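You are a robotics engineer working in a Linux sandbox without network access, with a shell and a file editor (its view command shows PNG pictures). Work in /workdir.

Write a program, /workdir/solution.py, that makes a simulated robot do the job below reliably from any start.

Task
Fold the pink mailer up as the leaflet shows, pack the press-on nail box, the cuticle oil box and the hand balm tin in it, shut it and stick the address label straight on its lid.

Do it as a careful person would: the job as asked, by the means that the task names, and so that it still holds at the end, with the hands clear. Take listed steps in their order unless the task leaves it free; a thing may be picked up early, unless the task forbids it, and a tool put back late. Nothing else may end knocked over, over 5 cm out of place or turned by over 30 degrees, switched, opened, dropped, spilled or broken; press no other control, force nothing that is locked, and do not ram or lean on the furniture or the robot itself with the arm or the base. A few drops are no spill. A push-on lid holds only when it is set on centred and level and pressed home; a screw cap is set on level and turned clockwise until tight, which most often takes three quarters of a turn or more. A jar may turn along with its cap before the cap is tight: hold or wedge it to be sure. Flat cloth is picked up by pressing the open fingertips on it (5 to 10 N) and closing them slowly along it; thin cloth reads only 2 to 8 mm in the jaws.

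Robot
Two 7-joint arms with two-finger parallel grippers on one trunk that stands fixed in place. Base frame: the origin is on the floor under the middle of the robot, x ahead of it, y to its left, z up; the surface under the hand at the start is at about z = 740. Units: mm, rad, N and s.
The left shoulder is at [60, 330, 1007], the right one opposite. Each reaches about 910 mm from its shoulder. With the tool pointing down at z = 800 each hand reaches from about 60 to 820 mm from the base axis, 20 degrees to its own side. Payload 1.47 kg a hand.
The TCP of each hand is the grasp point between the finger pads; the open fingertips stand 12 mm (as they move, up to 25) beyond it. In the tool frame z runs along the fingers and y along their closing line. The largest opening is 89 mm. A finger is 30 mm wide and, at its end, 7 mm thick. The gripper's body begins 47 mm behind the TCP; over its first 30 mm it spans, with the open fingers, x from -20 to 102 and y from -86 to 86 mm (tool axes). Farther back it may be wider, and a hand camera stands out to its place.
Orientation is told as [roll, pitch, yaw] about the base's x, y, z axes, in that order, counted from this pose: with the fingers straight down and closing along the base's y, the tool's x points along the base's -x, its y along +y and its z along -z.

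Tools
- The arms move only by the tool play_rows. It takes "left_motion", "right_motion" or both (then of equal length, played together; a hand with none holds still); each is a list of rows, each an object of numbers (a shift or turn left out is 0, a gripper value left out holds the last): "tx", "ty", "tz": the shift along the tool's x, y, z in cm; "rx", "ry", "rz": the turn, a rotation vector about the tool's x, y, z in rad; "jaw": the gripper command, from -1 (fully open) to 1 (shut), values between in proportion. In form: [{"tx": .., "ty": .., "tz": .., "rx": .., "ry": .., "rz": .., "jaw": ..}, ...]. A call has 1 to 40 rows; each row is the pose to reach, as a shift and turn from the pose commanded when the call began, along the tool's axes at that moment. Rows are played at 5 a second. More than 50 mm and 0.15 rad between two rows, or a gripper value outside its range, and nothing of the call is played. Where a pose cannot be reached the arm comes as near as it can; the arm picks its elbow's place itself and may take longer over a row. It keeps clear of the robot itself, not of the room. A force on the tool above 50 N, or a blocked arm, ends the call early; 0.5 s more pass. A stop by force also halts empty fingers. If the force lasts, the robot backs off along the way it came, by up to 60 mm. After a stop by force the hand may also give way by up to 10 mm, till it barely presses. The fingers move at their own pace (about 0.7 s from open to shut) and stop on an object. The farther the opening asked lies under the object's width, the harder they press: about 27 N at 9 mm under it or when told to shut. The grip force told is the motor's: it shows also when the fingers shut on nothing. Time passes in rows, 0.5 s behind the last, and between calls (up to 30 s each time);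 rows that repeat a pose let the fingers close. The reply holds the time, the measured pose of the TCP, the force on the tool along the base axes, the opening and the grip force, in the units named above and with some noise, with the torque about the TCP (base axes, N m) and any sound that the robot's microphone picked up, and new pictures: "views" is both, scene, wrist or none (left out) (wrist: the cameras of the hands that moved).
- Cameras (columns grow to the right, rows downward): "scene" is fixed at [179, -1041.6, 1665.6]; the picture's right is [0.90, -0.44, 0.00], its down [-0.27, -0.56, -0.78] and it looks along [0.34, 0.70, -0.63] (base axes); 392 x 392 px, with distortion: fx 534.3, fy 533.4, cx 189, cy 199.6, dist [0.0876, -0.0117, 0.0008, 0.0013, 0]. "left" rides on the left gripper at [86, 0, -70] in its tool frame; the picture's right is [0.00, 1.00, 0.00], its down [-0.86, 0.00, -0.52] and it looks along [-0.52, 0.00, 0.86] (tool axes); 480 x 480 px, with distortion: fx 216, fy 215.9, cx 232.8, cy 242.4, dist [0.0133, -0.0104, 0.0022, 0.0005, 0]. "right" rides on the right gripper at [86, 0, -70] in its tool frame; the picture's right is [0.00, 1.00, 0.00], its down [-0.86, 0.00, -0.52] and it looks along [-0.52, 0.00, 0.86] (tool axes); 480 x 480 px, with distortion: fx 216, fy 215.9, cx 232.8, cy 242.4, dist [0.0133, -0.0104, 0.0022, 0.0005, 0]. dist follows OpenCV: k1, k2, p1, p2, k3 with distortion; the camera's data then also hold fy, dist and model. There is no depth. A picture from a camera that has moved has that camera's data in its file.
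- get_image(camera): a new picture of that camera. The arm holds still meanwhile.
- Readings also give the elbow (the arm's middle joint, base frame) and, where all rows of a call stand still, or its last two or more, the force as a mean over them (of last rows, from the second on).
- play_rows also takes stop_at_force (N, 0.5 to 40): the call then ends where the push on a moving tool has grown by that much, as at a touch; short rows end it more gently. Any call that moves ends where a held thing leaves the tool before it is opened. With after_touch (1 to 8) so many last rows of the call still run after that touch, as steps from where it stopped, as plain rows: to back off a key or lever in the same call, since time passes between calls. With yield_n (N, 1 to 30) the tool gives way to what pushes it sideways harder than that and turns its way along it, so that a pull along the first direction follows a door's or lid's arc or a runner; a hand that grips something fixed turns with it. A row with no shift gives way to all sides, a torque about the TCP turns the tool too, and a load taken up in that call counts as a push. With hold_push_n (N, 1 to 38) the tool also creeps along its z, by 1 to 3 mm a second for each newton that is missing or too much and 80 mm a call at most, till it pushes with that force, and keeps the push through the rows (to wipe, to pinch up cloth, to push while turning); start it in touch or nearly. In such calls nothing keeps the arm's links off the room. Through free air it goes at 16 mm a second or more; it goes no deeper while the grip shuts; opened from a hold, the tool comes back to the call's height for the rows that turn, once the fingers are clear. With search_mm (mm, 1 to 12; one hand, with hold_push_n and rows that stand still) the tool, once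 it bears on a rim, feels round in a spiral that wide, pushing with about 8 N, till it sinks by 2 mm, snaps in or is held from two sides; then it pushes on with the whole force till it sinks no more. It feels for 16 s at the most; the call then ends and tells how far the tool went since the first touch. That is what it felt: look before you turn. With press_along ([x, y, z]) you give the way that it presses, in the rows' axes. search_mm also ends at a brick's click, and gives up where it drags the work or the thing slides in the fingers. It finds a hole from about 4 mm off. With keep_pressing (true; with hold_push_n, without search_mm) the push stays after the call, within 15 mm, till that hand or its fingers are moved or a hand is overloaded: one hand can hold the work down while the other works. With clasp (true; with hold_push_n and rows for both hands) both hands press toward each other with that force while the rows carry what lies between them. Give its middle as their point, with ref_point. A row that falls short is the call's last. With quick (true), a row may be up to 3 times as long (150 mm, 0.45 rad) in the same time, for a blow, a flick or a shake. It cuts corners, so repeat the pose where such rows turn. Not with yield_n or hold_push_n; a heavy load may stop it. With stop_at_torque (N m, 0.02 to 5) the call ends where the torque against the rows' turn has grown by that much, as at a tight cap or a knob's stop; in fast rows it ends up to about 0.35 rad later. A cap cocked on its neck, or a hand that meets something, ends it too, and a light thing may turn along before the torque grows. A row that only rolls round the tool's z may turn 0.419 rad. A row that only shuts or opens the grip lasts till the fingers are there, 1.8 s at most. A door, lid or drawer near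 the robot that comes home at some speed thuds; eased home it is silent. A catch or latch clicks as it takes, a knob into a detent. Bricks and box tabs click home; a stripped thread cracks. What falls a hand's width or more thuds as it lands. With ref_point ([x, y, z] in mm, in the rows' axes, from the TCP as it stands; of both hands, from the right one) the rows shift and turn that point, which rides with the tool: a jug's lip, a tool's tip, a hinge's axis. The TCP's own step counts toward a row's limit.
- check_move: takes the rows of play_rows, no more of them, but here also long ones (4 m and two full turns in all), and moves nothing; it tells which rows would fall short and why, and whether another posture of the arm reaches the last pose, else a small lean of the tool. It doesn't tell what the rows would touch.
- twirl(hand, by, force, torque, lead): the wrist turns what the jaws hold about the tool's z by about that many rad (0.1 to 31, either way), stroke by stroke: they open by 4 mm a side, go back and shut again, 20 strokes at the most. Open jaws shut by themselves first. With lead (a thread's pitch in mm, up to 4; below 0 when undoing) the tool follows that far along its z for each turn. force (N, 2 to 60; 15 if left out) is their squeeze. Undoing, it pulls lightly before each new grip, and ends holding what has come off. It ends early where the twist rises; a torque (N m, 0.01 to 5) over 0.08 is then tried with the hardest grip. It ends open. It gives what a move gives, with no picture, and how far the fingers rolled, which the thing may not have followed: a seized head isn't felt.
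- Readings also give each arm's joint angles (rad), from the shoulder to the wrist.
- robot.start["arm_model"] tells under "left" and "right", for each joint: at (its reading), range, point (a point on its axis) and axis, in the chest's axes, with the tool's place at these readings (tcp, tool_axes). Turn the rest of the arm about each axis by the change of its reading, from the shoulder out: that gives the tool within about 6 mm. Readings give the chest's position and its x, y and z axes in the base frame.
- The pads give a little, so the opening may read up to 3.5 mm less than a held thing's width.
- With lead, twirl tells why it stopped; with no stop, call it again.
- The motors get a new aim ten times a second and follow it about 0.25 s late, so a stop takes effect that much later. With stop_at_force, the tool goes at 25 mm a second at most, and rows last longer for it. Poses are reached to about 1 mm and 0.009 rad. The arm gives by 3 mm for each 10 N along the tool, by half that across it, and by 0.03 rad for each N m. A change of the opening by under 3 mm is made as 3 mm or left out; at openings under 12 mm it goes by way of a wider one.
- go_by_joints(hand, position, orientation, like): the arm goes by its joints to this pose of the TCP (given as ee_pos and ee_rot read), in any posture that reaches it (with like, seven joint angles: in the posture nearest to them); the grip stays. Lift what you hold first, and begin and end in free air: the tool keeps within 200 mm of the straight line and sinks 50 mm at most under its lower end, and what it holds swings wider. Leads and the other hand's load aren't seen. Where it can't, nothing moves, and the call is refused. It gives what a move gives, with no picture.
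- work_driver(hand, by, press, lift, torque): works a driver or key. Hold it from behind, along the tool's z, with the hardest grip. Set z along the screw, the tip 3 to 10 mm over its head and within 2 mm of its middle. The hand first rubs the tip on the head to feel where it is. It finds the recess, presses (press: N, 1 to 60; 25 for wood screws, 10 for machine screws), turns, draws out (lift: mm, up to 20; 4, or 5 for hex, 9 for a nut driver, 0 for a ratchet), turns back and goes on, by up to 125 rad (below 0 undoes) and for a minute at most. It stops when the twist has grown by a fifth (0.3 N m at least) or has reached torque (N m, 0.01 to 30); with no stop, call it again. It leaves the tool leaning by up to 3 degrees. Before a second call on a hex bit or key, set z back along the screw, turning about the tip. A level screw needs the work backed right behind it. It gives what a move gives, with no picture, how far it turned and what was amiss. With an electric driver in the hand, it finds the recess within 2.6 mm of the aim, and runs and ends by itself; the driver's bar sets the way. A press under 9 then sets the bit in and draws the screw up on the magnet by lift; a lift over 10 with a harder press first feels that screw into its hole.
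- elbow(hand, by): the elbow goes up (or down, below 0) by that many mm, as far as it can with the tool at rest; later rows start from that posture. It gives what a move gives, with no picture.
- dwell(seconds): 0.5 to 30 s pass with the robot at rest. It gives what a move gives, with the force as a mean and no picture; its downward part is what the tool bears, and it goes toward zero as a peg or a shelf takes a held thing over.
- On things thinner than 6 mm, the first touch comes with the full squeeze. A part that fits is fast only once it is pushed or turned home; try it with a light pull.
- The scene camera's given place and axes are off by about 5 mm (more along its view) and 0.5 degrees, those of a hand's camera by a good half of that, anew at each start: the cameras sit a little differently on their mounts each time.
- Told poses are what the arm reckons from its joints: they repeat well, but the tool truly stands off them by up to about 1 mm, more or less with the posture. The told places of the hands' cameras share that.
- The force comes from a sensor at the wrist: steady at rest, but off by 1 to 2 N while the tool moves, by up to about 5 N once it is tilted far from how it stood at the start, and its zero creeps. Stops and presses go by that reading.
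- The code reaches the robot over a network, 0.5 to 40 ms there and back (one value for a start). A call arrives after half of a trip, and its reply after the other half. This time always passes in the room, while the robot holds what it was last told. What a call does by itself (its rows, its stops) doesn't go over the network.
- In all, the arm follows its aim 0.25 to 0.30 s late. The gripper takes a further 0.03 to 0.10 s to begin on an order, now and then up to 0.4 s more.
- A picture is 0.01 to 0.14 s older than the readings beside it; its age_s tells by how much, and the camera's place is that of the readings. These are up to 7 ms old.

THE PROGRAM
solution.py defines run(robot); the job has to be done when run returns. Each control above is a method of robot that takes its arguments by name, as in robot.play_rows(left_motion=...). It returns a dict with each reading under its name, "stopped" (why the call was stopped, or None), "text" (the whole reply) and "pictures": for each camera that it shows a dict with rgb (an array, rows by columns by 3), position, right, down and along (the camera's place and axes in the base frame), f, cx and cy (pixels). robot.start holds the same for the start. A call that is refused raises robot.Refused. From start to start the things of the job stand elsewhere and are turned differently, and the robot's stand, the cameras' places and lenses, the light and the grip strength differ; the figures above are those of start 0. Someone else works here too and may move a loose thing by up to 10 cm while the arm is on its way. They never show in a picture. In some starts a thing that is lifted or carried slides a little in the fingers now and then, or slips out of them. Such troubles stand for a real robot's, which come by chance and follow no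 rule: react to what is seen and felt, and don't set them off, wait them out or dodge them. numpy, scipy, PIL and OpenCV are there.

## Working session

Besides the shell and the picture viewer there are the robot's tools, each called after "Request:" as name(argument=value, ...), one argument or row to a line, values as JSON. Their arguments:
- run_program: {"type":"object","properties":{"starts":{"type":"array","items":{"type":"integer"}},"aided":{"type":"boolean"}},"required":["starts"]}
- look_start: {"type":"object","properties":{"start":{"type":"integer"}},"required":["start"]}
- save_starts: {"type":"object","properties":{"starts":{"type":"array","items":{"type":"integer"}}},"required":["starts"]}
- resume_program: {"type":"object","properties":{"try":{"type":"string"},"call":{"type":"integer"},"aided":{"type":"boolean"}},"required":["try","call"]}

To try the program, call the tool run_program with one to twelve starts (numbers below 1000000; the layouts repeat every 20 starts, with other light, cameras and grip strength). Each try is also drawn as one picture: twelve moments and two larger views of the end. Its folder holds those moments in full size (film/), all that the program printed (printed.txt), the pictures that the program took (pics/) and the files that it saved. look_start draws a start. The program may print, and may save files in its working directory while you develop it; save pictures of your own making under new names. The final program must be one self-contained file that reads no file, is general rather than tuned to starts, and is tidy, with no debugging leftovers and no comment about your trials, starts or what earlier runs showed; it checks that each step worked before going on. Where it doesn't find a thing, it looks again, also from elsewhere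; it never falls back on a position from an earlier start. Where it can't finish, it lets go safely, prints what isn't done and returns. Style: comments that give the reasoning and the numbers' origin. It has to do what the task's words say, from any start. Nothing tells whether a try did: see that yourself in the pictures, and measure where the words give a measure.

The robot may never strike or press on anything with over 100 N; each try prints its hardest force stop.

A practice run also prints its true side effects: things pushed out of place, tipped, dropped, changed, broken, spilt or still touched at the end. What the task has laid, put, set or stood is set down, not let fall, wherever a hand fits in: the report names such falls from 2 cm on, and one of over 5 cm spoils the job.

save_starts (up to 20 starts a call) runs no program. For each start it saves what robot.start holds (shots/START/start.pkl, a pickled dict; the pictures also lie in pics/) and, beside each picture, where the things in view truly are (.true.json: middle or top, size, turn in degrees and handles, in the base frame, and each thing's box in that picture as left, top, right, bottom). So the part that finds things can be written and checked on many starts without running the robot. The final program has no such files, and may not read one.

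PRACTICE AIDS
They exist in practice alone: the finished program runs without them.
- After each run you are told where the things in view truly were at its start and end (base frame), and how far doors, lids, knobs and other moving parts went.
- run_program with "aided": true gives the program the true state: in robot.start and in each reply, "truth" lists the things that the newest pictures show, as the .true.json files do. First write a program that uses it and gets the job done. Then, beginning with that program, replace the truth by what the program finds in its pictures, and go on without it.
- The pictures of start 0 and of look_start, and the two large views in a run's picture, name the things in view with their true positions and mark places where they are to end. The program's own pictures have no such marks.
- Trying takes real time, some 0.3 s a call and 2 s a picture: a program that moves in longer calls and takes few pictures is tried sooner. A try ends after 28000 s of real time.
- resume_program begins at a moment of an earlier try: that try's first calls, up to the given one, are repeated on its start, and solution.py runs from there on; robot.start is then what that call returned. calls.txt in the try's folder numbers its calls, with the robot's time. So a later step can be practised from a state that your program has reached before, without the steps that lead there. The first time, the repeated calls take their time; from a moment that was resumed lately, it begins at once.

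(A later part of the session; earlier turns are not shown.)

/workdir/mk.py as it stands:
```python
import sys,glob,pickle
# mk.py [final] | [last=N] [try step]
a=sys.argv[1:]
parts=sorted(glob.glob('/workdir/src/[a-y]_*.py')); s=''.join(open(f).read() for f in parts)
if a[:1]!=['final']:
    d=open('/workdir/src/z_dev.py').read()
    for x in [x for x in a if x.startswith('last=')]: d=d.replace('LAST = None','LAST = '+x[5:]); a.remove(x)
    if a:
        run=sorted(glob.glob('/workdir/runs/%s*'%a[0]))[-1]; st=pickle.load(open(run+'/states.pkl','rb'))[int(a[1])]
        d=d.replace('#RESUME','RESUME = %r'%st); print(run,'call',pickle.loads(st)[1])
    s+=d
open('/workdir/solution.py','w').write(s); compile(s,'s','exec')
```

```bash
cd /workdir; cat src/e_fold.py
```

```text
# ---------------------------------------------------------------- folding the tray
# A crease that is bent and let go keeps only about 0.57 of (bend - 10 degrees), so every panel is
# bent far past the angle at which it is to stay. All poses are worked out in the mailer's frame.

HELD_CARD = (1.5, 5.0)                           # the opening with one layer of card in the jaws
FLAPS = [(-223, 223, -60, 60)]                   # room that the side panels take while they lie flat
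BLANK = FLAPS + [(-150, 150, -118, 118), (-136, 136, 118, 225), (-83, 83, 225, 283)]
# Corners of the shut fingers' end, from its middle: the pads, and the ribs on their backs.
FINGER_END = np.array([(i * x, j * y, z) for x, y, z in ((15, 6, 0), (8, 12.6, -7.5))
                       for i in (-1, 1) for j in (-1, 1)])


def holds(arms, side, limits=HELD_CARD):
    return limits[0] < arms.gap(side) < limits[1]


def against(point, normal, R):
    """Shut fingers that just touch the face of the card whose middle is at `point`."""
    return tips_at(point + normal * (MID + (-(FINGER_END @ R.T) @ normal).max()), R, 0)


def push_to_edge(bench):
    """Flat card can't be picked off the table, so slide the blank until its front wall overhangs
    the edge by 34 mm. Fingertips pressed on it slip as readily as it does; instead they stand on the
    table in the two corners behind the side panels, which also turns it square."""
    arms = bench.arms

    def behind(frame, room, w):
        # The lean lifts the cameras over the feeder.
        return {s: arms.eased(s, frame(tips_at((s * 174, 62 + room, w), aim((s * 0.12, 0, -1), s * X), 0)))
                for s in NAME}

    def paths(*stops):
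        return {s: [stop[s] for stop in stops] for s in NAME}

    for attempt in range(6):
        box, goal = bench.box, bench.roomiest(BLANK, [bench.edge + 84], (0, bench.mailer["y"]))
        shift, turn = goal.origin - box.origin, goal.yaw - box.yaw
        if shift[0] > -6 and abs(turn) < 4:
            return
        arms.fly(behind(box, 8, 120))
        bench.see_mailer([LEFT, RIGHT])
        if np.linalg.norm(bench.box.origin - box.origin) > 5:
            continue
        arms.play(paths(behind(box, 8, 3.5)))
        n = int(np.hypot(np.linalg.norm(shift), 3 * turn) / 8) + 2
        way = [behind(Frame(box.origin + shift * t, box.yaw + turn * t), 0, 2.5) for t in np.linspace(0, 1, n)]
        arms.play(paths(*[behind(box, 8, 2.5)] * 4, *way, way[-1]), hold_push_n=4)
        arms.play(paths(behind(goal, 5, 10), behind(goal, 5, 120)))
        bench.mailer.update(x=goal.origin[0], y=goal.origin[1], yaw=goal.yaw)
        bench.see_mailer([LEFT, RIGHT])
    raise Trouble("the blank could not be slid to the table's edge")


def wall_grip(side, gap=0):
    """Jaws 26 mm deep on the upright front wall. The hand tilts 20 degrees to its own side, so that
    both hands fit on the wall."""
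    return tips_at((side * 31, -WALL_V, 35.5), aim((-side * np.tan(np.radians(20)), 0, -1), side * X), gap)


def pin(bench, v):
    """Hold the card down with the right fingertips, leaning out of the other hand's way."""
    pose = bench.box(tips_at((60, v, 12), aim((-0.4, -0.35, -1), X), 0))
    bench.arms.fly({RIGHT: pose.raised(35)})
    bench.arms.move(RIGHT, pose)
    bench.arms.press(RIGHT, 25, keep=True)


def wall_push(u, wall):
    """Shut fingers under the front wall, 40 mm from its crease. They lean by 32 degrees, so up to
    58 the wall's edge rides on them, and from there on their tips push its face."""
    c, s = cos_sin(wall)
    along, outward = vec(0, -c, s), vec(0, -s, -c)
    crease, R = vec(u, -WALL_V, MID), aim((0, np.tan(np.radians(32)), -1), X)
    if wall > 58:
        return against(crease + along * 40, outward, R)
    back = np.cross(X, R[:, 2])
    return tips_at(crease + along * 58.5 + outward * MID - back * 12.6 + R[:, 2] * 23, R, 0)


def raise_front_wall(bench):
    """The right hand pins the floor. The left reaches under the overhanging wall and pushes it over
    to 135 degrees, which leaves it at 70, and then takes it from above."""
    arms = bench.arms
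    push_to_edge(bench)
    for attempt in range(3):
        box = bench.box
        # As far from the left shoulder as the wall allows: near it, that arm would have to fold up.
        u = np.clip(box.origin[1] + 60, -60, 60)
        under = box(wall_push(u, -10))
        bench.hover(LEFT, 90, 0)
        pin(bench, 25)
        arms.fly({LEFT: under.shifted(box.way(0, -40, 70))})
        path = [box(wall_push(u, a)) for a in (*range(-10, 136, 5), 135, *range(120, 59, -15))]
        arms.move(LEFT, under.shifted(box.way(0, -30, 0)), *path, path[-1].backed(70))
        bench.mailer["front"] = 70.0
        bench.inspect(LEFT, 270, {"front": 25})
        if bench.mailer["front"] > 55:
            arms.fly({LEFT: bench.box(wall_grip(LEFT, 70)).backed(60)})
            arms.move(LEFT, bench.box(wall_grip(LEFT, 70)))
            arms.move(LEFT, *[bench.box(wall_grip(LEFT, gap)) for gap in (55, 40, 25, 10, 0, 0, 0)])
            bench.hover(RIGHT, 270)
            if holds(arms, LEFT, (1.5, 8)):
                arms.ease(LEFT)
                bench.holder, bench.mailer["front"] = LEFT, 88.0
                bench.see_mailer([RIGHT, LEFT], {"front": 5})
                return
            let_go(bench, LEFT)
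    raise Trouble("the front wall could not be raised")


def crease_back_wall(bench):
    """The long lid hangs on the back wall and would give first, so the crease is made from the other
    side: the back wall is pinned and the floor swung over it by the front wall, to 145 degrees,
    where the ears meet the side panels. Set down again, the wall stands at about 60 degrees."""
    arms = bench.arms
    grip = bench.box.local(arms.at[LEFT]).turned(-X, vec(0, -WALL_V, MID), 90 - bench.mailer["front"])
    # Near enough for the hand to reach over, with the crease on the table and clear of the leaflet.
    x = np.clip(400, bench.edge - 40, bench.edge + 20)
    here = bench.roomiest(BLANK, [x], (x, np.clip(bench.mailer["y"], -60, 20)), tall=[(-223, 223, 60, 165)])

    def swung(box, floor, wall, lift=0.0):
        return box(grip.turned(-X, vec(0, -WALL_V, MID), wall - 90)
                   .turned(-X, vec(0, WALL_V, MID), floor)).raised(lift)

    def wall(floor):
        return np.interp(floor, (0, 100, 145), (90, -10, -25))      # keeps the hand nearly upright

    def bearing(floor):
        return np.interp(floor, (70, 95, 145), (0, -5, -3))         # some 15 N keep the crease from skidding

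    bench.slide(LEFT, here)
    pin(bench, 90)
    arms.move(LEFT, *[swung(here, a, wall(a), bearing(a)) for a in range(5, 101, 5)])
    away = arms.at[RIGHT].backed(30)
    arms.move(RIGHT, away, away.shifted(here.way(150, 0, 120)))
    arms.move(LEFT, *[swung(here, a, wall(a), bearing(a)) for a in (*range(105, 146, 5), 145, 145)])
    there = place_for_ears(bench, RIGHT)
    arms.move(LEFT, *[swung(here, a, wall(a), (145 - a) / 6) for a in range(140, 99, -5)],
              swung(there, 95, -10, 8),
              *[swung(there, a, max(-10, 90 - 1.25 * a), min(8, a / 10)) for a in range(90, -1, -5)])
    if not holds(arms, LEFT):
        raise Trouble("the front wall slipped out of the fingers")
    bench.mailer.update(x=there.origin[0], y=there.origin[1], front=88.0, back=60.0)
    bench.inspect(RIGHT, 25, {"back": 10, "lid": 4, "front": 4})


def tray_xs(bench):
    """From where the whole floor lies on the table to a little behind that."""
    return bench.edge + np.arange(65, 131, 5.0)


def place_for_ears(bench, side):
    """The right hand needs room by the feeder; the left one for getting under the left panel later."""
    if side == RIGHT:
        return bench.roomiest(FLAPS, tray_xs(bench), (450, -40), tall=[(0, 290, -110, 90)])
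    return bench.roomiest(FLAPS, tray_xs(bench), (450, -80), low=[(-255, 0, -40, 10)])


def hand_over(bench, side):
    """Let that hand hold the front wall, and free the other."""
    arms = bench.arms
    if bench.holder == side:
        return
    grip = bench.box(wall_grip(side))
    bench.hover(side, 270, 30)
    arms.fly({side: grip.backed(60).opened(30)})
    arms.move(side, grip.opened(30))
    arms.grip(side, 0)
    if not holds(arms, side):
        raise Trouble("the front wall could not be handed over")
    bench.holder = side
    let_go(bench, -side)


def let_go(bench, side):
    bench.arms.grip(side, 25, rows=4)
    bench.arms.move(side, bench.arms.at[side].backed(70))


def ear_push(side, end, wall, ear, lean, out=34, up=22, forward=0):
    """Shut fingers behind the ear of that wall, `out` from its crease and `up` along the wall."""
    c, s = cos_sin(wall)
    along, inward = vec(0, end * c, s), vec(0, -end * s, c)
    c, s = cos_sin(ear)
    point = vec(side * EAR_U, end * WALL_V, MID) + along * up + (side * X * c + inward * s) * out
    R = aim(-Z - side * X * np.tan(np.radians(lean)) + Y * np.tan(np.radians(forward)), -Y)
    return against(point, side * X * s - inward * c, R)


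def fold_ears(bench, side):
    """Sweep both ears of one side round to 170 degrees, which leaves them at about 85. The hand
    comes back the same way, so that it doesn't brush them open."""
    arms = bench.arms
    hand_over(bench, -side)
    bench.slide(-side, place_for_ears(bench, side))
    bench.inspect(side, 25, {"back": 5, "lid": 4, "front": 4})
    box, wall = bench.box, bench.mailer["back"]
    sweep = (*range(-10, 171, 12), 170, *range(150, 69, -20))

    def front(ear):
        return box(ear_push(side, FRONT, 90, ear, 15))

    def back(ear):
        # The hand starts out sideways to get in under the wing, and ends leaning away from the lid.
        return box(ear_push(side, BACK, wall, ear, np.interp(ear, (45, 100), (40, 15)),
                            np.interp(ear, (0, 60), (42, 34)), np.interp(ear, (0, 60), (22, 18)),
                            np.interp(ear, (45, 100), (0, 10 + max(0, wall - 65)))))

    arms.fly({side: front(-20).raised(70)})
    arms.move(side, front(-20), *map(front, sweep), front(70).raised(60))
    beside = back(-15).shifted(box.way(side * 32, 0, 25))
    arms.move(side, beside.shifted(box.way(0, -60, 30)), beside, back(-15))
    arms.move(side, *map(back, sweep), back(70).shifted(box.way(side * 30, -30, 60)))
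    bench.mailer.update({("front ear", side): 85.0, ("back ear", side): 85.0})
    bench.inspect(side, 25, {"back": 5, "lid": 4, "front": 4, ("front ear", side): 8, ("back ear", side): 8})


def square_walls(bench):
    """A side panel only rolls over ears whose walls stand upright. The left fingertips press on
    the left ears' top edges and draw the back wall up by them; the right hand then takes the tips
    of both right ears in one grip, which holds both walls and the whole tray."""
    arms, box = bench.arms, bench.box

    def over_ears(w):
        return box(tips_at((-96, 28, w), aim((0.15, 0.035, -1), -X), 60))

    def round_ears(u, w, gap):
        return box(tips_at((u, 0, w), aim((0, 0.12, -1), -Y), gap))

    bench.hover(LEFT, 270, 60)
    arms.fly({LEFT: over_ears(90)})
    arms.move(LEFT, over_ears(66))
    arms.press(LEFT, 5)
    arms.move(LEFT, arms.at[LEFT].shifted(box.way(0, -30, -6)), step=2.6, hold_push_n=6)
    arms.press(LEFT, 14, keep=True)
    let_go(bench, RIGHT)
    bench.hover(RIGHT, 25, 30)
    arms.fly({RIGHT: round_ears(97, 90, 30)})
    arms.move(RIGHT, round_ears(97, 9, 30))
    arms.move(RIGHT, *[round_ears(u, 9, 0) for u in np.linspace(97, EAR_U, 6)])
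    if not holds(arms, RIGHT):
        raise Trouble("the right ears could not be gripped")
    arms.move(LEFT, arms.at[LEFT].shifted(box.way(-10, 0, 40)))
    bench.mailer.update({"back": 89.0, "front": 88.0, ("front ear", RIGHT): 90.0, ("back ear", RIGHT): 90.0})


# The fingertips' way round a side panel: u, w, the hand's lean and its opening. Shut fingers raise
# the panel; from the top on the outer finger backs the outer wall while the inner one draws the
# panel's far half over the ears and down.
ROLL = [(206, 9.5, 45, 0), (182, 54, 45, 0), (144, 81, 45, 0), (114.6, 81, 52, 25), (94, 68.5, 52, 46),
        (81.7, 54, 35, 47), (80.4, 40.3, 20, 41), (84, 33, 10, 31), (85, 24, 4, 29), (86, 16, 0, 30)]


def roll_side(bench, side):
    """Roll a side panel over the ears until its tabs click into the floor, and keep hold of it."""
    arms = bench.arms
    bench.inspect(side, 25, {"back": 3, "lid": 4, "front": 3})
    box, held = bench.box, arms.at[-side]

    def at(u, w, lean, gap):
        c, s = cos_sin(lean)
        return box(tips_at((side * u, -15, w), aim((-side * s, 0, -c), -Y), gap))

    # The other hand tips the tray by 5.5 degrees: the panel's end rises 30 mm, room for the fingers.
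    tipped = held.turned(box.way(0, -side, 0), box.point(-side * OUTER_U, 0, 0), 5.5)
    arms.fly({side: at(262, 90, 45, 0)})
    arms.play({side: [at(262, 60, 45, 0), at(226, 9.5, 45, 0), at(*ROLL[0]), at(*ROLL[0])],
               -side: [tipped, tipped, tipped, held]})
    arms.heard = ""
    arms.move(side, *[at(*key) for key in between(ROLL, 4)])
    # A pinch bends the inner wall home; the tabs drop into their slots as the jaws ease off.
    for u in (EAR_U - 5, *[EAR_U] * 4):
        arms.move(side, *[at(u, 14, 0, 0)] * 8)
        if "click" in arms.heard and holds(arms, side, (7, 12)):
            bench.mailer.update({("outer", side): 90.0, ("top", side): 81.0, ("inner", side): 99.0,
                                 ("front ear", side): 90.0, ("back ear", side): 90.0})
            arms.grip(-side, 30, rows=4)
            arms.move(-side, arms.at[-side].raised(85))
            return
        arms.move(side, *[at(u, 14, 0, 36)] * 4)
    raise Trouble(f"the {NAME[side]} wall did not lock")


def fold_right_ears(bench):
    fold_ears(bench, RIGHT)


def fold_left_ears(bench):
    fold_ears(bench, LEFT)


def roll_left_side(bench):
    square_walls(bench)
    roll_side(bench, LEFT)


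def roll_right_side(bench):
    # The right hand works from far out, so it needs room beside or before the feeder.
    bench.slide(LEFT, bench.roomiest([(-100, 223, -60, 60)], tray_xs(bench), (450, 40),
                                     tall=[(0, 370, -130, 45)], low=[(0, 255, -60, 60)]))
    roll_side(bench, RIGHT)
```

```bash
cd /workdir; cat src/f_pack.py src/g_shut.py src/h_label.py
```

```text
# ---------------------------------------------------------------- packing
# The goods lie side by side within 73 mm of the middle, which leaves room for the lid's wings.
# For each: u and v where it is lowered, the hand's turn, and the u to which it is then slid; the
# finger beside the oil box nudges the nail box over. The turn keeps the hand off wall and lid.

PLACES = {NAILS: (-34, 2, 0, -34), OIL: (25, 5, 0, 4), TIN: (46, 0, 55, 46)}
LEANING = rot(Y, -8) @ DOWN                      # leans the hand away from the standing lid
TIP_HEIGHT = 5.0                                 # fingertips above a thing's underside
TRAY_HEIGHT = 62.0


def place_tray(bench):
    """Slide the tray to where it stays, with room for the left hand to pick and for the right hand
    to lie level with the label, and let go of it."""
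    goal = bench.roomiest([(-100, 100, -60, 60)], tray_xs(bench), (450, -60),
                          tall=[(0, 400, -70, 20), (0, 190, -100, 90)], low=[(-270, 100, -130, 130)])
    bench.slide(RIGHT, goal)
    bench.arms.grip(RIGHT, 30, rows=4)
    bench.arms.move(RIGHT, bench.arms.at[RIGHT].raised(85))
    bench.hover(RIGHT, 270)


def grasp(bench, good):
    """The grasp across the thing, of the possible turns the one that keeps the fingers clearest of
    its neighbours and the camera off the lid, and otherwise needs the least turning later."""
    model, box = bench.things[good], bench.box
    others = np.vstack([block.border(there) for block, there in bench.things.items() if block is not good])

    def pose(yaw):
        return tips_at(frame_of(model).point(0, 0, TIP_HEIGHT), rot(Z, yaw) @ LEANING, good.width)

    def cost(yaw):
        p, R, _ = pose(yaw)
        beside = np.abs((others - p) @ R)[:, :2] - (15, good.width / 2 + 20)
        u, v, _ = box.R.T @ (p + R @ vec(86, 0, -70) - box.origin)
        to_lid = np.hypot(max(abs(u) - 135, 0), v - 61)
        return yaw + 100 * max(5 - beside.max(1).min(), 0) + 100 * max(45 - to_lid, 0)

    yaws = np.arange(25, 326, 10) if good.round else (model["yaw"] - 10) % 180 + vec(10, 190)
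    return pose(min(yaws, key=cost))


def locate(bench, good):
    """Find the thing again from straight above. If it has been moved, look wider from higher up."""
    for height, span in ((110, 40), (260, 200), (330, 350)):
        bench.arms.fly({LEFT: grasp(bench, good).raised(height).opened(min(good.width + 30, OPEN))})
        before = frame_of(bench.things[good]).origin
        if bench.find(good, bench.look(LEFT), span):
            return height == 110 and np.linalg.norm(frame_of(bench.things[good]).origin - before) < 15
    raise Trouble(f"the {good.name} was not found")


def pick(bench, good):
    """Take the thing off the table, and tell if that worked."""
    arms = bench.arms
    if not locate(bench, good):
        return False
    pose = grasp(bench, good).opened(good.width + 14)
    arms.fly({LEFT: pose.raised(good.height + 8)})
    if not arms.move(LEFT, pose, stop_at_force=5):
        # 4 mm under its width is about the lightest grip that these jaws have.
        if abs(arms.grip(LEFT, good.width - 4) - good.width) < 3.6:
            return True
        arms.grip(LEFT, good.width + 14)
    arms.move(LEFT, arms.at[LEFT].raised(60))
    return False


def put_in(bench, good):
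    """Carry the thing low over the table and round the lid, lift it over the side wall and set it
    down by touch. A look just before that shows whether it has slid in the fingers."""
    arms, box = bench.arms, bench.box
    u, v, turn, final_u = PLACES[good]

    def at(u, v, w, turn=turn):
        R = rot(Z, 90 + turn) @ LEANING
        return box(tips_at((u, v, w + TIP_HEIGHT), R, good.width)).opened(None)

    arms.carrying = True
    lifted = arms.at[LEFT].raised(30)
    arms.move(LEFT, lifted, lifted.shifted(box.way(min(-260 - box.local(lifted).p[0], 0), 0, 0)))
    arms.fly({LEFT: at(-260, -10, 30, max(turn, 30))})
    over = TRAY_HEIGHT + 20
    arms.move(LEFT, at(-175, -5, over), at(u, v - 4, over), at(u, v, 50))
    meant = dict(zip("xyz", box.point(u, v, 50)), yaw=box.yaw + 90 + turn)
    seen, score = search(bench.look(LEFT), good.shape, meant, good.colour, meant["z"] + good.height, 45,
                         [meant["yaw"]], cell=1.5)
    if score < 0.2:
        raise Slipped()
    along = frame_of(meant).R[:, 0]
    slid = along * (along @ (frame_of(seen).origin - frame_of(meant).origin))
    arms.move(LEFT, at(u, v, 42).shifted(-slid))
    if arms.move(LEFT, at(u, v, -2).shifted(-slid), stop_at_force=3) and final_u != u:
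        arms.move(LEFT, arms.at[LEFT].raised(2), arms.at[LEFT].raised(2).shifted(box.way(final_u - u, 0, 0)), step=8)
        arms.move(LEFT, arms.at[LEFT].raised(-4), stop_at_force=3)
    arms.carrying = False
    arms.grip(LEFT, good.width + 6, rows=4)
    arms.move(LEFT, arms.at[LEFT].shifted(box.way(0, -5, 85)))


def packed(bench, good, views):
    """Is the thing seen inside the tray?"""
    middle = dict(zip("xyz", bench.box.point(0, 0, CARD)), yaw=0.0)
    seen, score = search(views, good.shape, middle, good.colour, middle["z"] + good.height, 80,
                         [0] if good.round else range(-90, 90, 10), cell=2)
    u, v, _ = bench.box.R.T @ (frame_of(seen).origin - bench.box.origin)
    inside = score > 0.25 and abs(u) < 80 and abs(v) < 50
    if inside:
        bench.things[good] = seen
    return inside


def pack_goods(bench):
    arms, angles = bench.arms, {"back": 2, "lid": 4}
    place_tray(bench)
    bench.inspect(LEFT, 25, angles)
    for good in GOODS:
        for attempt in range(7):
            if attempt == 0 or arms.at[LEFT].p[2] > bench.box.origin[2] + 200:
                bench.hover(LEFT, 25)
            if not pick(bench, good):
                continue
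            try:
                put_in(bench, good)
            except Slipped:
                arms.carrying = False
                bench.things[good].update(zip("xy", arms.at[LEFT].p))
                arms.move(LEFT, arms.at[LEFT].raised(90))
            if packed(bench, good, bench.inspect(LEFT, 25, angles)[:1]):
                break
        else:
            raise Trouble(f"the {good.name} could not be packed")


# ---------------------------------------------------------------- shutting

LID_AT = vec(0, 61.5, 60.3)                      # the lid's crease, with the back wall upright
LID_LENGTH = LID_V - BACK_V


def slanted(side):
    """Fingers pointing in and down from that side, closing across the standing lid."""
    return aim((-side, 0, -1), side * X)


def wing_sweep(side, wing):
    """Shut fingers behind a wing of the standing lid, 32 mm from its crease."""
    c, s = cos_sin(wing)
    return against(vec(side * (WING_U + 32 * c), LID_AT[1] - 32 * s, 128), vec(side * s, c, 0), slanted(side))


def wing_pinch(side, wing):
    """Open jaws with one finger on the wing and the other behind the lid, ready to squeeze."""
    c, s = cos_sin(wing)
    turn = rot(Z, side * np.interp(wing, (100, 150), (25, 0)))
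    R, across, normal = turn @ slanted(side), turn @ Y, vec(side * s, c, 0)
    front = vec(side * (WING_U + 26 * c), LID_AT[1] - 26 * s, 122) + normal * (MID + 15 * abs(R[:, 0] @ normal))
    gap = (LID_AT[1] + np.interp(wing, (100, 150), (18, 4)) - front[1]) / across[1]
    return tips_at(front + across * gap / 2, R, gap)


def flap_sweep(side, flap):
    """Shut fingers behind the tuck flap of the standing lid, 34 mm from its crease."""
    c, s = cos_sin(flap)
    point = LID_AT + vec(side * 10, 0.5 - 34 * s, LID_LENGTH + 34 * c)
    return against(point, vec(0, c, s), aim(-Z, side * X))


def closing_side(bench):
    """The hand on whose side the mailer stands has the reach to work over its middle."""
    return LEFT if bench.mailer["y"] > 0 else RIGHT


def crease_lid(bench):
    """Fold the tuck flap and both wings far enough to stay inside the walls. The mailer is light,
    so one hand always holds the lid. A wing is swept round and then squeezed flat, which leaves it
    at 103 degrees; that squeeze is also the hold while the other hand folds the second wing."""
    arms, side = bench.arms, closing_side(bench)
    bench.hover(LEFT, 270)
    bench.inspect(side, 270, {"back": 2, "lid": 4})
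    box = bench.box

    def fold_wing(s):
        arms.fly({s: box(wing_sweep(s, -25)).shifted(box.way(s * 60, 0, 60))})
        path = [box(wing_sweep(s, a)) for a in (-25, *range(-10, 150, 12), 150, 150, *range(130, 59, -20))]
        arms.move(s, *path, path[-1].shifted(box.way(s * 50, 0, 50)))
        arms.fly({s: box(wing_pinch(s, 65)).backed(70)})
        arms.move(s, *[box(wing_pinch(s, a)) for a in (65, *range(72, 161, 8))],
                  *[box(tips_at((s * (WING_U - 24), LID_AT[1] - 2, 122), slanted(s), 0))] * 5)
        if not holds(arms, s, (3.5, 12)):
            raise Trouble("the lid's wing could not be squeezed flat")

    hold = box(tips_at((-side * 74, LID_AT[1], 112), slanted(-side), 0))
    arms.fly({-side: hold.backed(90).opened(40)})
    arms.move(-side, hold.opened(40))
    arms.grip(-side, 0)
    if not holds(arms, -side):
        raise Trouble("the lid could not be gripped")

    path = [box(flap_sweep(side, a)) for a in (-20, *range(-10, 161, 10), 160, *range(140, 39, -20))]
    arms.move(side, arms.at[side].raised(90))
    arms.fly({side: path[0].raised(50)})
    arms.move(side, *path, path[-1].raised(30), path[-1].shifted(box.way(side * 150, 30, 60)))

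    fold_wing(side)
    arms.grip(-side, 30, rows=4)
    arms.move(-side, hold.backed(90).opened(30))
    fold_wing(-side)
    release = {s: [box(wing_pinch(s, a)) for a in range(160, 79, -20)] for s in NAME}
    arms.play({s: path + [path[-1].backed(70)] for s, path in release.items()})
    bench.mailer.update({"flap": 78.0, ("wing", LEFT): 103.0, ("wing", RIGHT): 103.0})


def cage(side, lid, flap, out):
    """Jaws over the crease between lid and tuck flap, with the lid `lid` degrees short of shut: the
    rear fingertip is on the lid, the front one on the flap, `out` from the crease."""
    c, s = cos_sin(lid)
    crease, normal = vec(side * 10, 59.5 - LID_LENGTH * c, LID_AT[2] + LID_LENGTH * s), vec(0, s, c)
    tilt = rot(X, -0.7 * max(0, lid - flap / 2))
    c, s = cos_sin(lid - flap)
    front = crease + vec(0, -c, s) * out + vec(0, s, c) * MID
    gap = (MID - (front - crease) @ normal) / (tilt @ Y @ normal)
    return tips_at(front + tilt @ Y * gap / 2, aim(tilt @ -Z, side * X), gap)


def lid_push(side, lid):
    """The rear fingertip on the lid near its front edge, the front one clear of the front wall."""
    c, s = cos_sin(lid)
    front = 59.5 - LID_LENGTH * c - 14
    rear = 59.5 - (LID_LENGTH - 50) * c + MID * s
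    w = LID_AT[2] + (LID_LENGTH - 50) * s + MID * c
    return tips_at((side * 10, (front + rear) / 2, w), aim(-Z, side * X), rear - front)


# How far the lid is short of shut, the flap's fold, and the front finger's place on the flap. The
# flap is bent in past square just while its end passes the front wall.
CLOSING = [(86, 72, 30), (70, 80, 32), (50, 90, 30), (35, 102, 28), (24, 106, 24), (17, 102, 19)]


def shut_lid(bench):
    arms, side = bench.arms, closing_side(bench)
    for s in NAME:
        bench.hover(s, 270)
    for attempt in range(3):
        bench.inspect(side, 270, {"back": 2, "lid": 6, "flap": 8, ("wing", LEFT): 8, ("wing", RIGHT): 8})
        box = bench.box
        over = box(cage(side, 86, 66, 30))
        over = over.opened(over.gap + 16)
        arms.move(side, arms.at[side].raised(50))
        arms.fly({side: over.raised(50)})
        path = [box(cage(side, *key)) for key in (CLOSING[0], *between(CLOSING, 4))]
        arms.move(side, over, *path)
        arms.move(side, *[box(lid_push(side, a)) for a in (14, 11, 8, 6, 4, 2, 1, 0, -1, -2, -3)], stop_at_force=15)
        if arms.measured(side).p[2] < box(lid_push(side, 5)).p[2]:
            arms.move(side, arms.at[side].raised(15), step=5)
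            home = box(tips_at((side * 10, -35, LID_AT[2] + 12), aim(-Z, side * X), 0))
            arms.move(side, arms.at[side].raised(20), home.raised(15), home.raised(15), home.raised(15), home)
            arms.press(side, 8)
            arms.move(side, arms.at[side].raised(10), step=1.5)
            arms.move(side, arms.at[side].raised(60))
            bench.mailer.update({"lid": 90.0, "flap": 90.0, ("wing", LEFT): 90.0, ("wing", RIGHT): 90.0})
            bench.inspect(side, 270, {"lid": 5})
            if bench.mailer["lid"] > 85:
                return
        else:
            # Something stands on a wall. Lifted straight, the jaws would take the mailer with them.
            arms.move(side, *[pose.opened(OPEN) for pose in path[::-2]], over.raised(50).opened(OPEN))
            bench.hover(side, 270)
    raise Trouble("the lid did not stay shut")


# ---------------------------------------------------------------- the label
# The label's frame is like the mailer's: u along its length, v towards the feeder. It is handled as
# three stiff thirds that bend at u = 16 and u = -16. A straight pull would drag the feeder along;
# peeled from its right end it comes off with a few newtons.

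THIRD = LABEL.length / 3
BEND = vec(THIRD / 2, 0, 0)
PINCH = vec(34, -27, 0)                          # on the strip that stands out from the feeder
ON_LID = (20, 0, 62.5)                           # the label's middle, as the leaflet shows it


def label_grip(roll, bend=BEND, gap=0):
    """Level fingers on the label's right third, which is rolled up by `roll` about its bend; the
    bend is then brought to `bend`."""
    return tips_at(PINCH, aim(-X, Y), 0).turned(-Y, BEND, roll).shifted(bend - BEND).opened(gap)


def arc(centre_u, radius, deg):
    c, s = cos_sin(deg)
    return vec(centre_u + radius * c, 0, radius * s)


def hanging_label_shape(model):
    """The label hanging from the fingers, with its thirds sloping down by three angles."""
    frame, ends = frame_of(model), [BEND + arc(0, THIRD, model["held"]), BEND]
    for slope in (model["middle"], model["free"]):
        ends.append(ends[-1] - arc(0, THIRD, slope))
    ends, half = np.array(ends) @ frame.R.T + frame.origin, frame.way(0, LABEL.width / 2, 0)
    return [vec(a - half, a + half, b + half, b - half) for a, b in zip(ends, ends[1:])]


def peel_label(bench):
    arms = bench.arms
    for attempt in range(4):
        was = frame_of(bench.things[LABEL])
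        arms.fly({RIGHT: was(tips_at((0, -10, 120 + 60 * attempt), aim(-Z, Y), 24))})
        views = bench.look(RIGHT)
        if not bench.find(LABEL, views, 200):
            continue
        label = frame_of(bench.things[LABEL])
        arms.fly({RIGHT: label(label_grip(40, gap=24)).raised(60)})
        views += bench.look(RIGHT)
        model, agreeing = fit(views, LABEL.shape, bench.things[LABEL], dict(x=3, y=3, z=1, yaw=2), WHITE, spacing=4)
        if agreeing < 150:
            continue
        bench.things[LABEL], label = model, frame_of(model)
        beside = label(label_grip(0, gap=24)).backed(35)
        arms.move(RIGHT, beside.raised(50), beside, label(label_grip(0, gap=24)))
        arms.grip(RIGHT, 0)
        arms.carrying = True
        second = arc(-THIRD / 2, THIRD, 40)
        bends = [arc(-THIRD / 2, THIRD, a) for a in np.linspace(0, 40, 13)]
        bends += [second + arc(-THIRD, THIRD, a) for a in np.linspace(0, 40, 13)]
        arms.move(RIGHT, *[label(label_grip(a)) for a in range(4, 41, 4)],
                  *[label(label_grip(40, bend)) for bend in bends])
        arms.move(RIGHT, arms.at[RIGHT].raised(40))
        return
    raise Trouble("the label was not found")


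def stick_label(bench):
    arms = bench.arms
    bench.hover(LEFT, 270)
    peel_label(bench)
    box = bench.box
    lid = Frame(box.point(*ON_LID), box.yaw)
    arms.fly({RIGHT: lid(label_grip(10, BEND + 70 * Z)), LEFT: lid(tips_at((-30, 0, 150), aim(-Z, -X), 60))})
    model = dict(zip("xyz", lid.point(0, 0, 70)), yaw=lid.yaw, held=10.0, middle=22.0, free=30.0)
    model, agreeing = fit(bench.look(LEFT), hanging_label_shape, model,
                          dict(x=4, y=4, yaw=5, middle=10, free=10), WHITE, spacing=4)
    # Lay the hand's path so that the label as it really hangs, not as it was meant to, lands square.
    seen = Frame((model["x"], model["y"], lid.origin[2]), model["yaw"])

    def laying(roll, bend):
        return lid(seen.local(lid(label_grip(roll, bend))))

    def dab(u, v, w, gap=0):
        return lid(tips_at((u, v, w), aim((0.35, 0, -1), -X), gap))

    # The free end touches first; the bend then swings down about it, so that the label lies flat.
    arms.play({RIGHT: [laying(10, arc(-48, 63.8, 26) + 6 * Z)], LEFT: [dab(-THIRD, 0, 70)]})
    arms.move(RIGHT, *[laying(np.interp(a, (3, 26), (40, 10)), arc(-48, 63.8, a)) for a in range(26, -1, -2)])
    arms.move(LEFT, dab(-THIRD, 0, 5))
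    arms.press(LEFT, 10, keep=True)
    arms.carrying = False
    arms.grip(RIGHT, 8, rows=4)
    away = arms.at[RIGHT].backed(35)
    arms.move(RIGHT, away, step=8)
    arms.move(RIGHT, away.backed(40).raised(120))
    # Dab each third down, in the middle and with parted fingertips along both edges.
    depth = lid.local(arms.measured(LEFT)).p[2] - lid.local(dab(-THIRD, 0, 0)).p[2] - 2
    arms.move(LEFT, arms.at[LEFT].raised(10), step=1.5)
    for gap in (0, 36):
        arms.move(LEFT, *[dab(u, 0, w, gap) for u in (-THIRD, 0, THIRD) for w in (12, 12, 4, depth, depth, depth, 12)])
    arms.move(LEFT, arms.at[LEFT].raised(110))
    model = dict(zip("xyz", lid.origin), yaw=lid.yaw)
    model, agreeing = fit(bench.look(LEFT), LABEL.shape, model, dict(x=5, y=5, yaw=5), WHITE, spacing=4)
```

```bash
cd /workdir; python3 mk.py; cat lc.py; cat mont.py; nproc; free -g
```

```text
# lc.py run [from-pattern] [max lines]: compact log
import sys,glob,re
d=sorted(glob.glob('/workdir/runs/'+(sys.argv[1].replace('_','_start') if '_' in sys.argv[1] else sys.argv[1]+'*')))[-1]; t=open(d+'/log.txt').read()
if len(sys.argv)>2: t=t[re.search(sys.argv[2],t).start():]
t=re.sub(r'#\d+ picture \w+\n','',t); out=[]; last={}
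for b in re.split(r'\n(?! )',t):
    L=b.split('\n'); h=L[0]
    if h.startswith('#'):
        h=re.sub(r'/(fly|move|grip|press|hover|inspect):\d+',r'/\1',h); h=re.sub(r'^(#\d+) (\w+:\d+/)*(\w+:\d+)',r'\1 \3',h)
        h=h.replace('; the commanded pose is now the measured one','').replace('; the commanded pose now lies on the row\'s line, as far along as the tool got','').replace('the force on the tool changed by as much as was asked','touch').replace('keep_pressing=','keep').replace('hold_push_n','push')
        s=h[:220]
        for l in L[1:]:
            for k,m in re.findall(r'([lr]) (\[[^\]]*\] F\[[^\]]*\] w\S+ q\[[^\]]*\])',l):
                m=re.sub(r'\[ ','[',re.sub(' +',' ',m)); v=[float(x) for x in re.findall(r'-?[\d.]+',m)[:7]]
                if k not in last or max(abs(a-c) for a,c in zip(v,last[k]))>2.5: s+=' |'+k+m; last[k]=v
            if l.strip().startswith('T'):
                m=re.match(r'\s*T (\([^)]*\)|None) ?(.*)',l); a=dict(x.split('=') for x in m.group(2).split()); a['M']=m.group(1)
                ch={k:v for k,v in a.items() if last.get(k)!=v and v!='None'}; last.update(ch)
                if ch: s+=' T '+' '.join((k+'=' if k!='M' else '')+v for k,v in ch.items())
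        out.append(s)
    else: out.append(re.sub(r'(ERR \[[^\]]*\]) [A-Z]+=.*',r'\1',h)[:220])
print('\n'.join(out[:int(sys.argv[3]) if len(sys.argv)>3 else 999]))
import sys,glob,cv2,numpy as np,os
# mont.py run cam size idx...   (idx: picture numbers, or 'last:N')
run=sorted(glob.glob('/workdir/runs/%s*'%sys.argv[1]))[-1] if sys.argv[1]!='-' else sorted(glob.glob('/workdir/runs/*'))[-1]
cams=sys.argv[2].split(','); S=int(sys.argv[3])
fs=sorted(f for f in glob.glob(run+'/pics/*.png') if any(f.endswith(c+'.png') for c in cams))
a=sys.argv[4:]
if a and a[0].startswith('last'): fs=fs[-int(a[0][5:]):]
elif a: fs=[f for f in fs if int(os.path.basename(f)[:3]) in map(int,a)]
ims=[cv2.resize(cv2.imread(f),(S,S),interpolation=cv2.INTER_AREA if S<400 else cv2.INTER_CUBIC) for f in fs]
for im,f in zip(ims,fs): cv2.putText(im,os.path.basename(f)[:-4],(5,15),0,0.5,(0,255,255),1)
n=min(len(ims),max(1,1280//S))
while len(ims)%n: ims.append(ims[0]*0)
cv2.imwrite('/workdir/v/a.png',np.vstack([np.hstack(ims[i:i+n]) for i in range(0,len(ims),n)])); print(run,[os.path.basename(f) for f in fs])
2
               total        used        free      shared  buff/cache   available
Mem:               3           0           3           0           0           3
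Swap:              0           0           0
```

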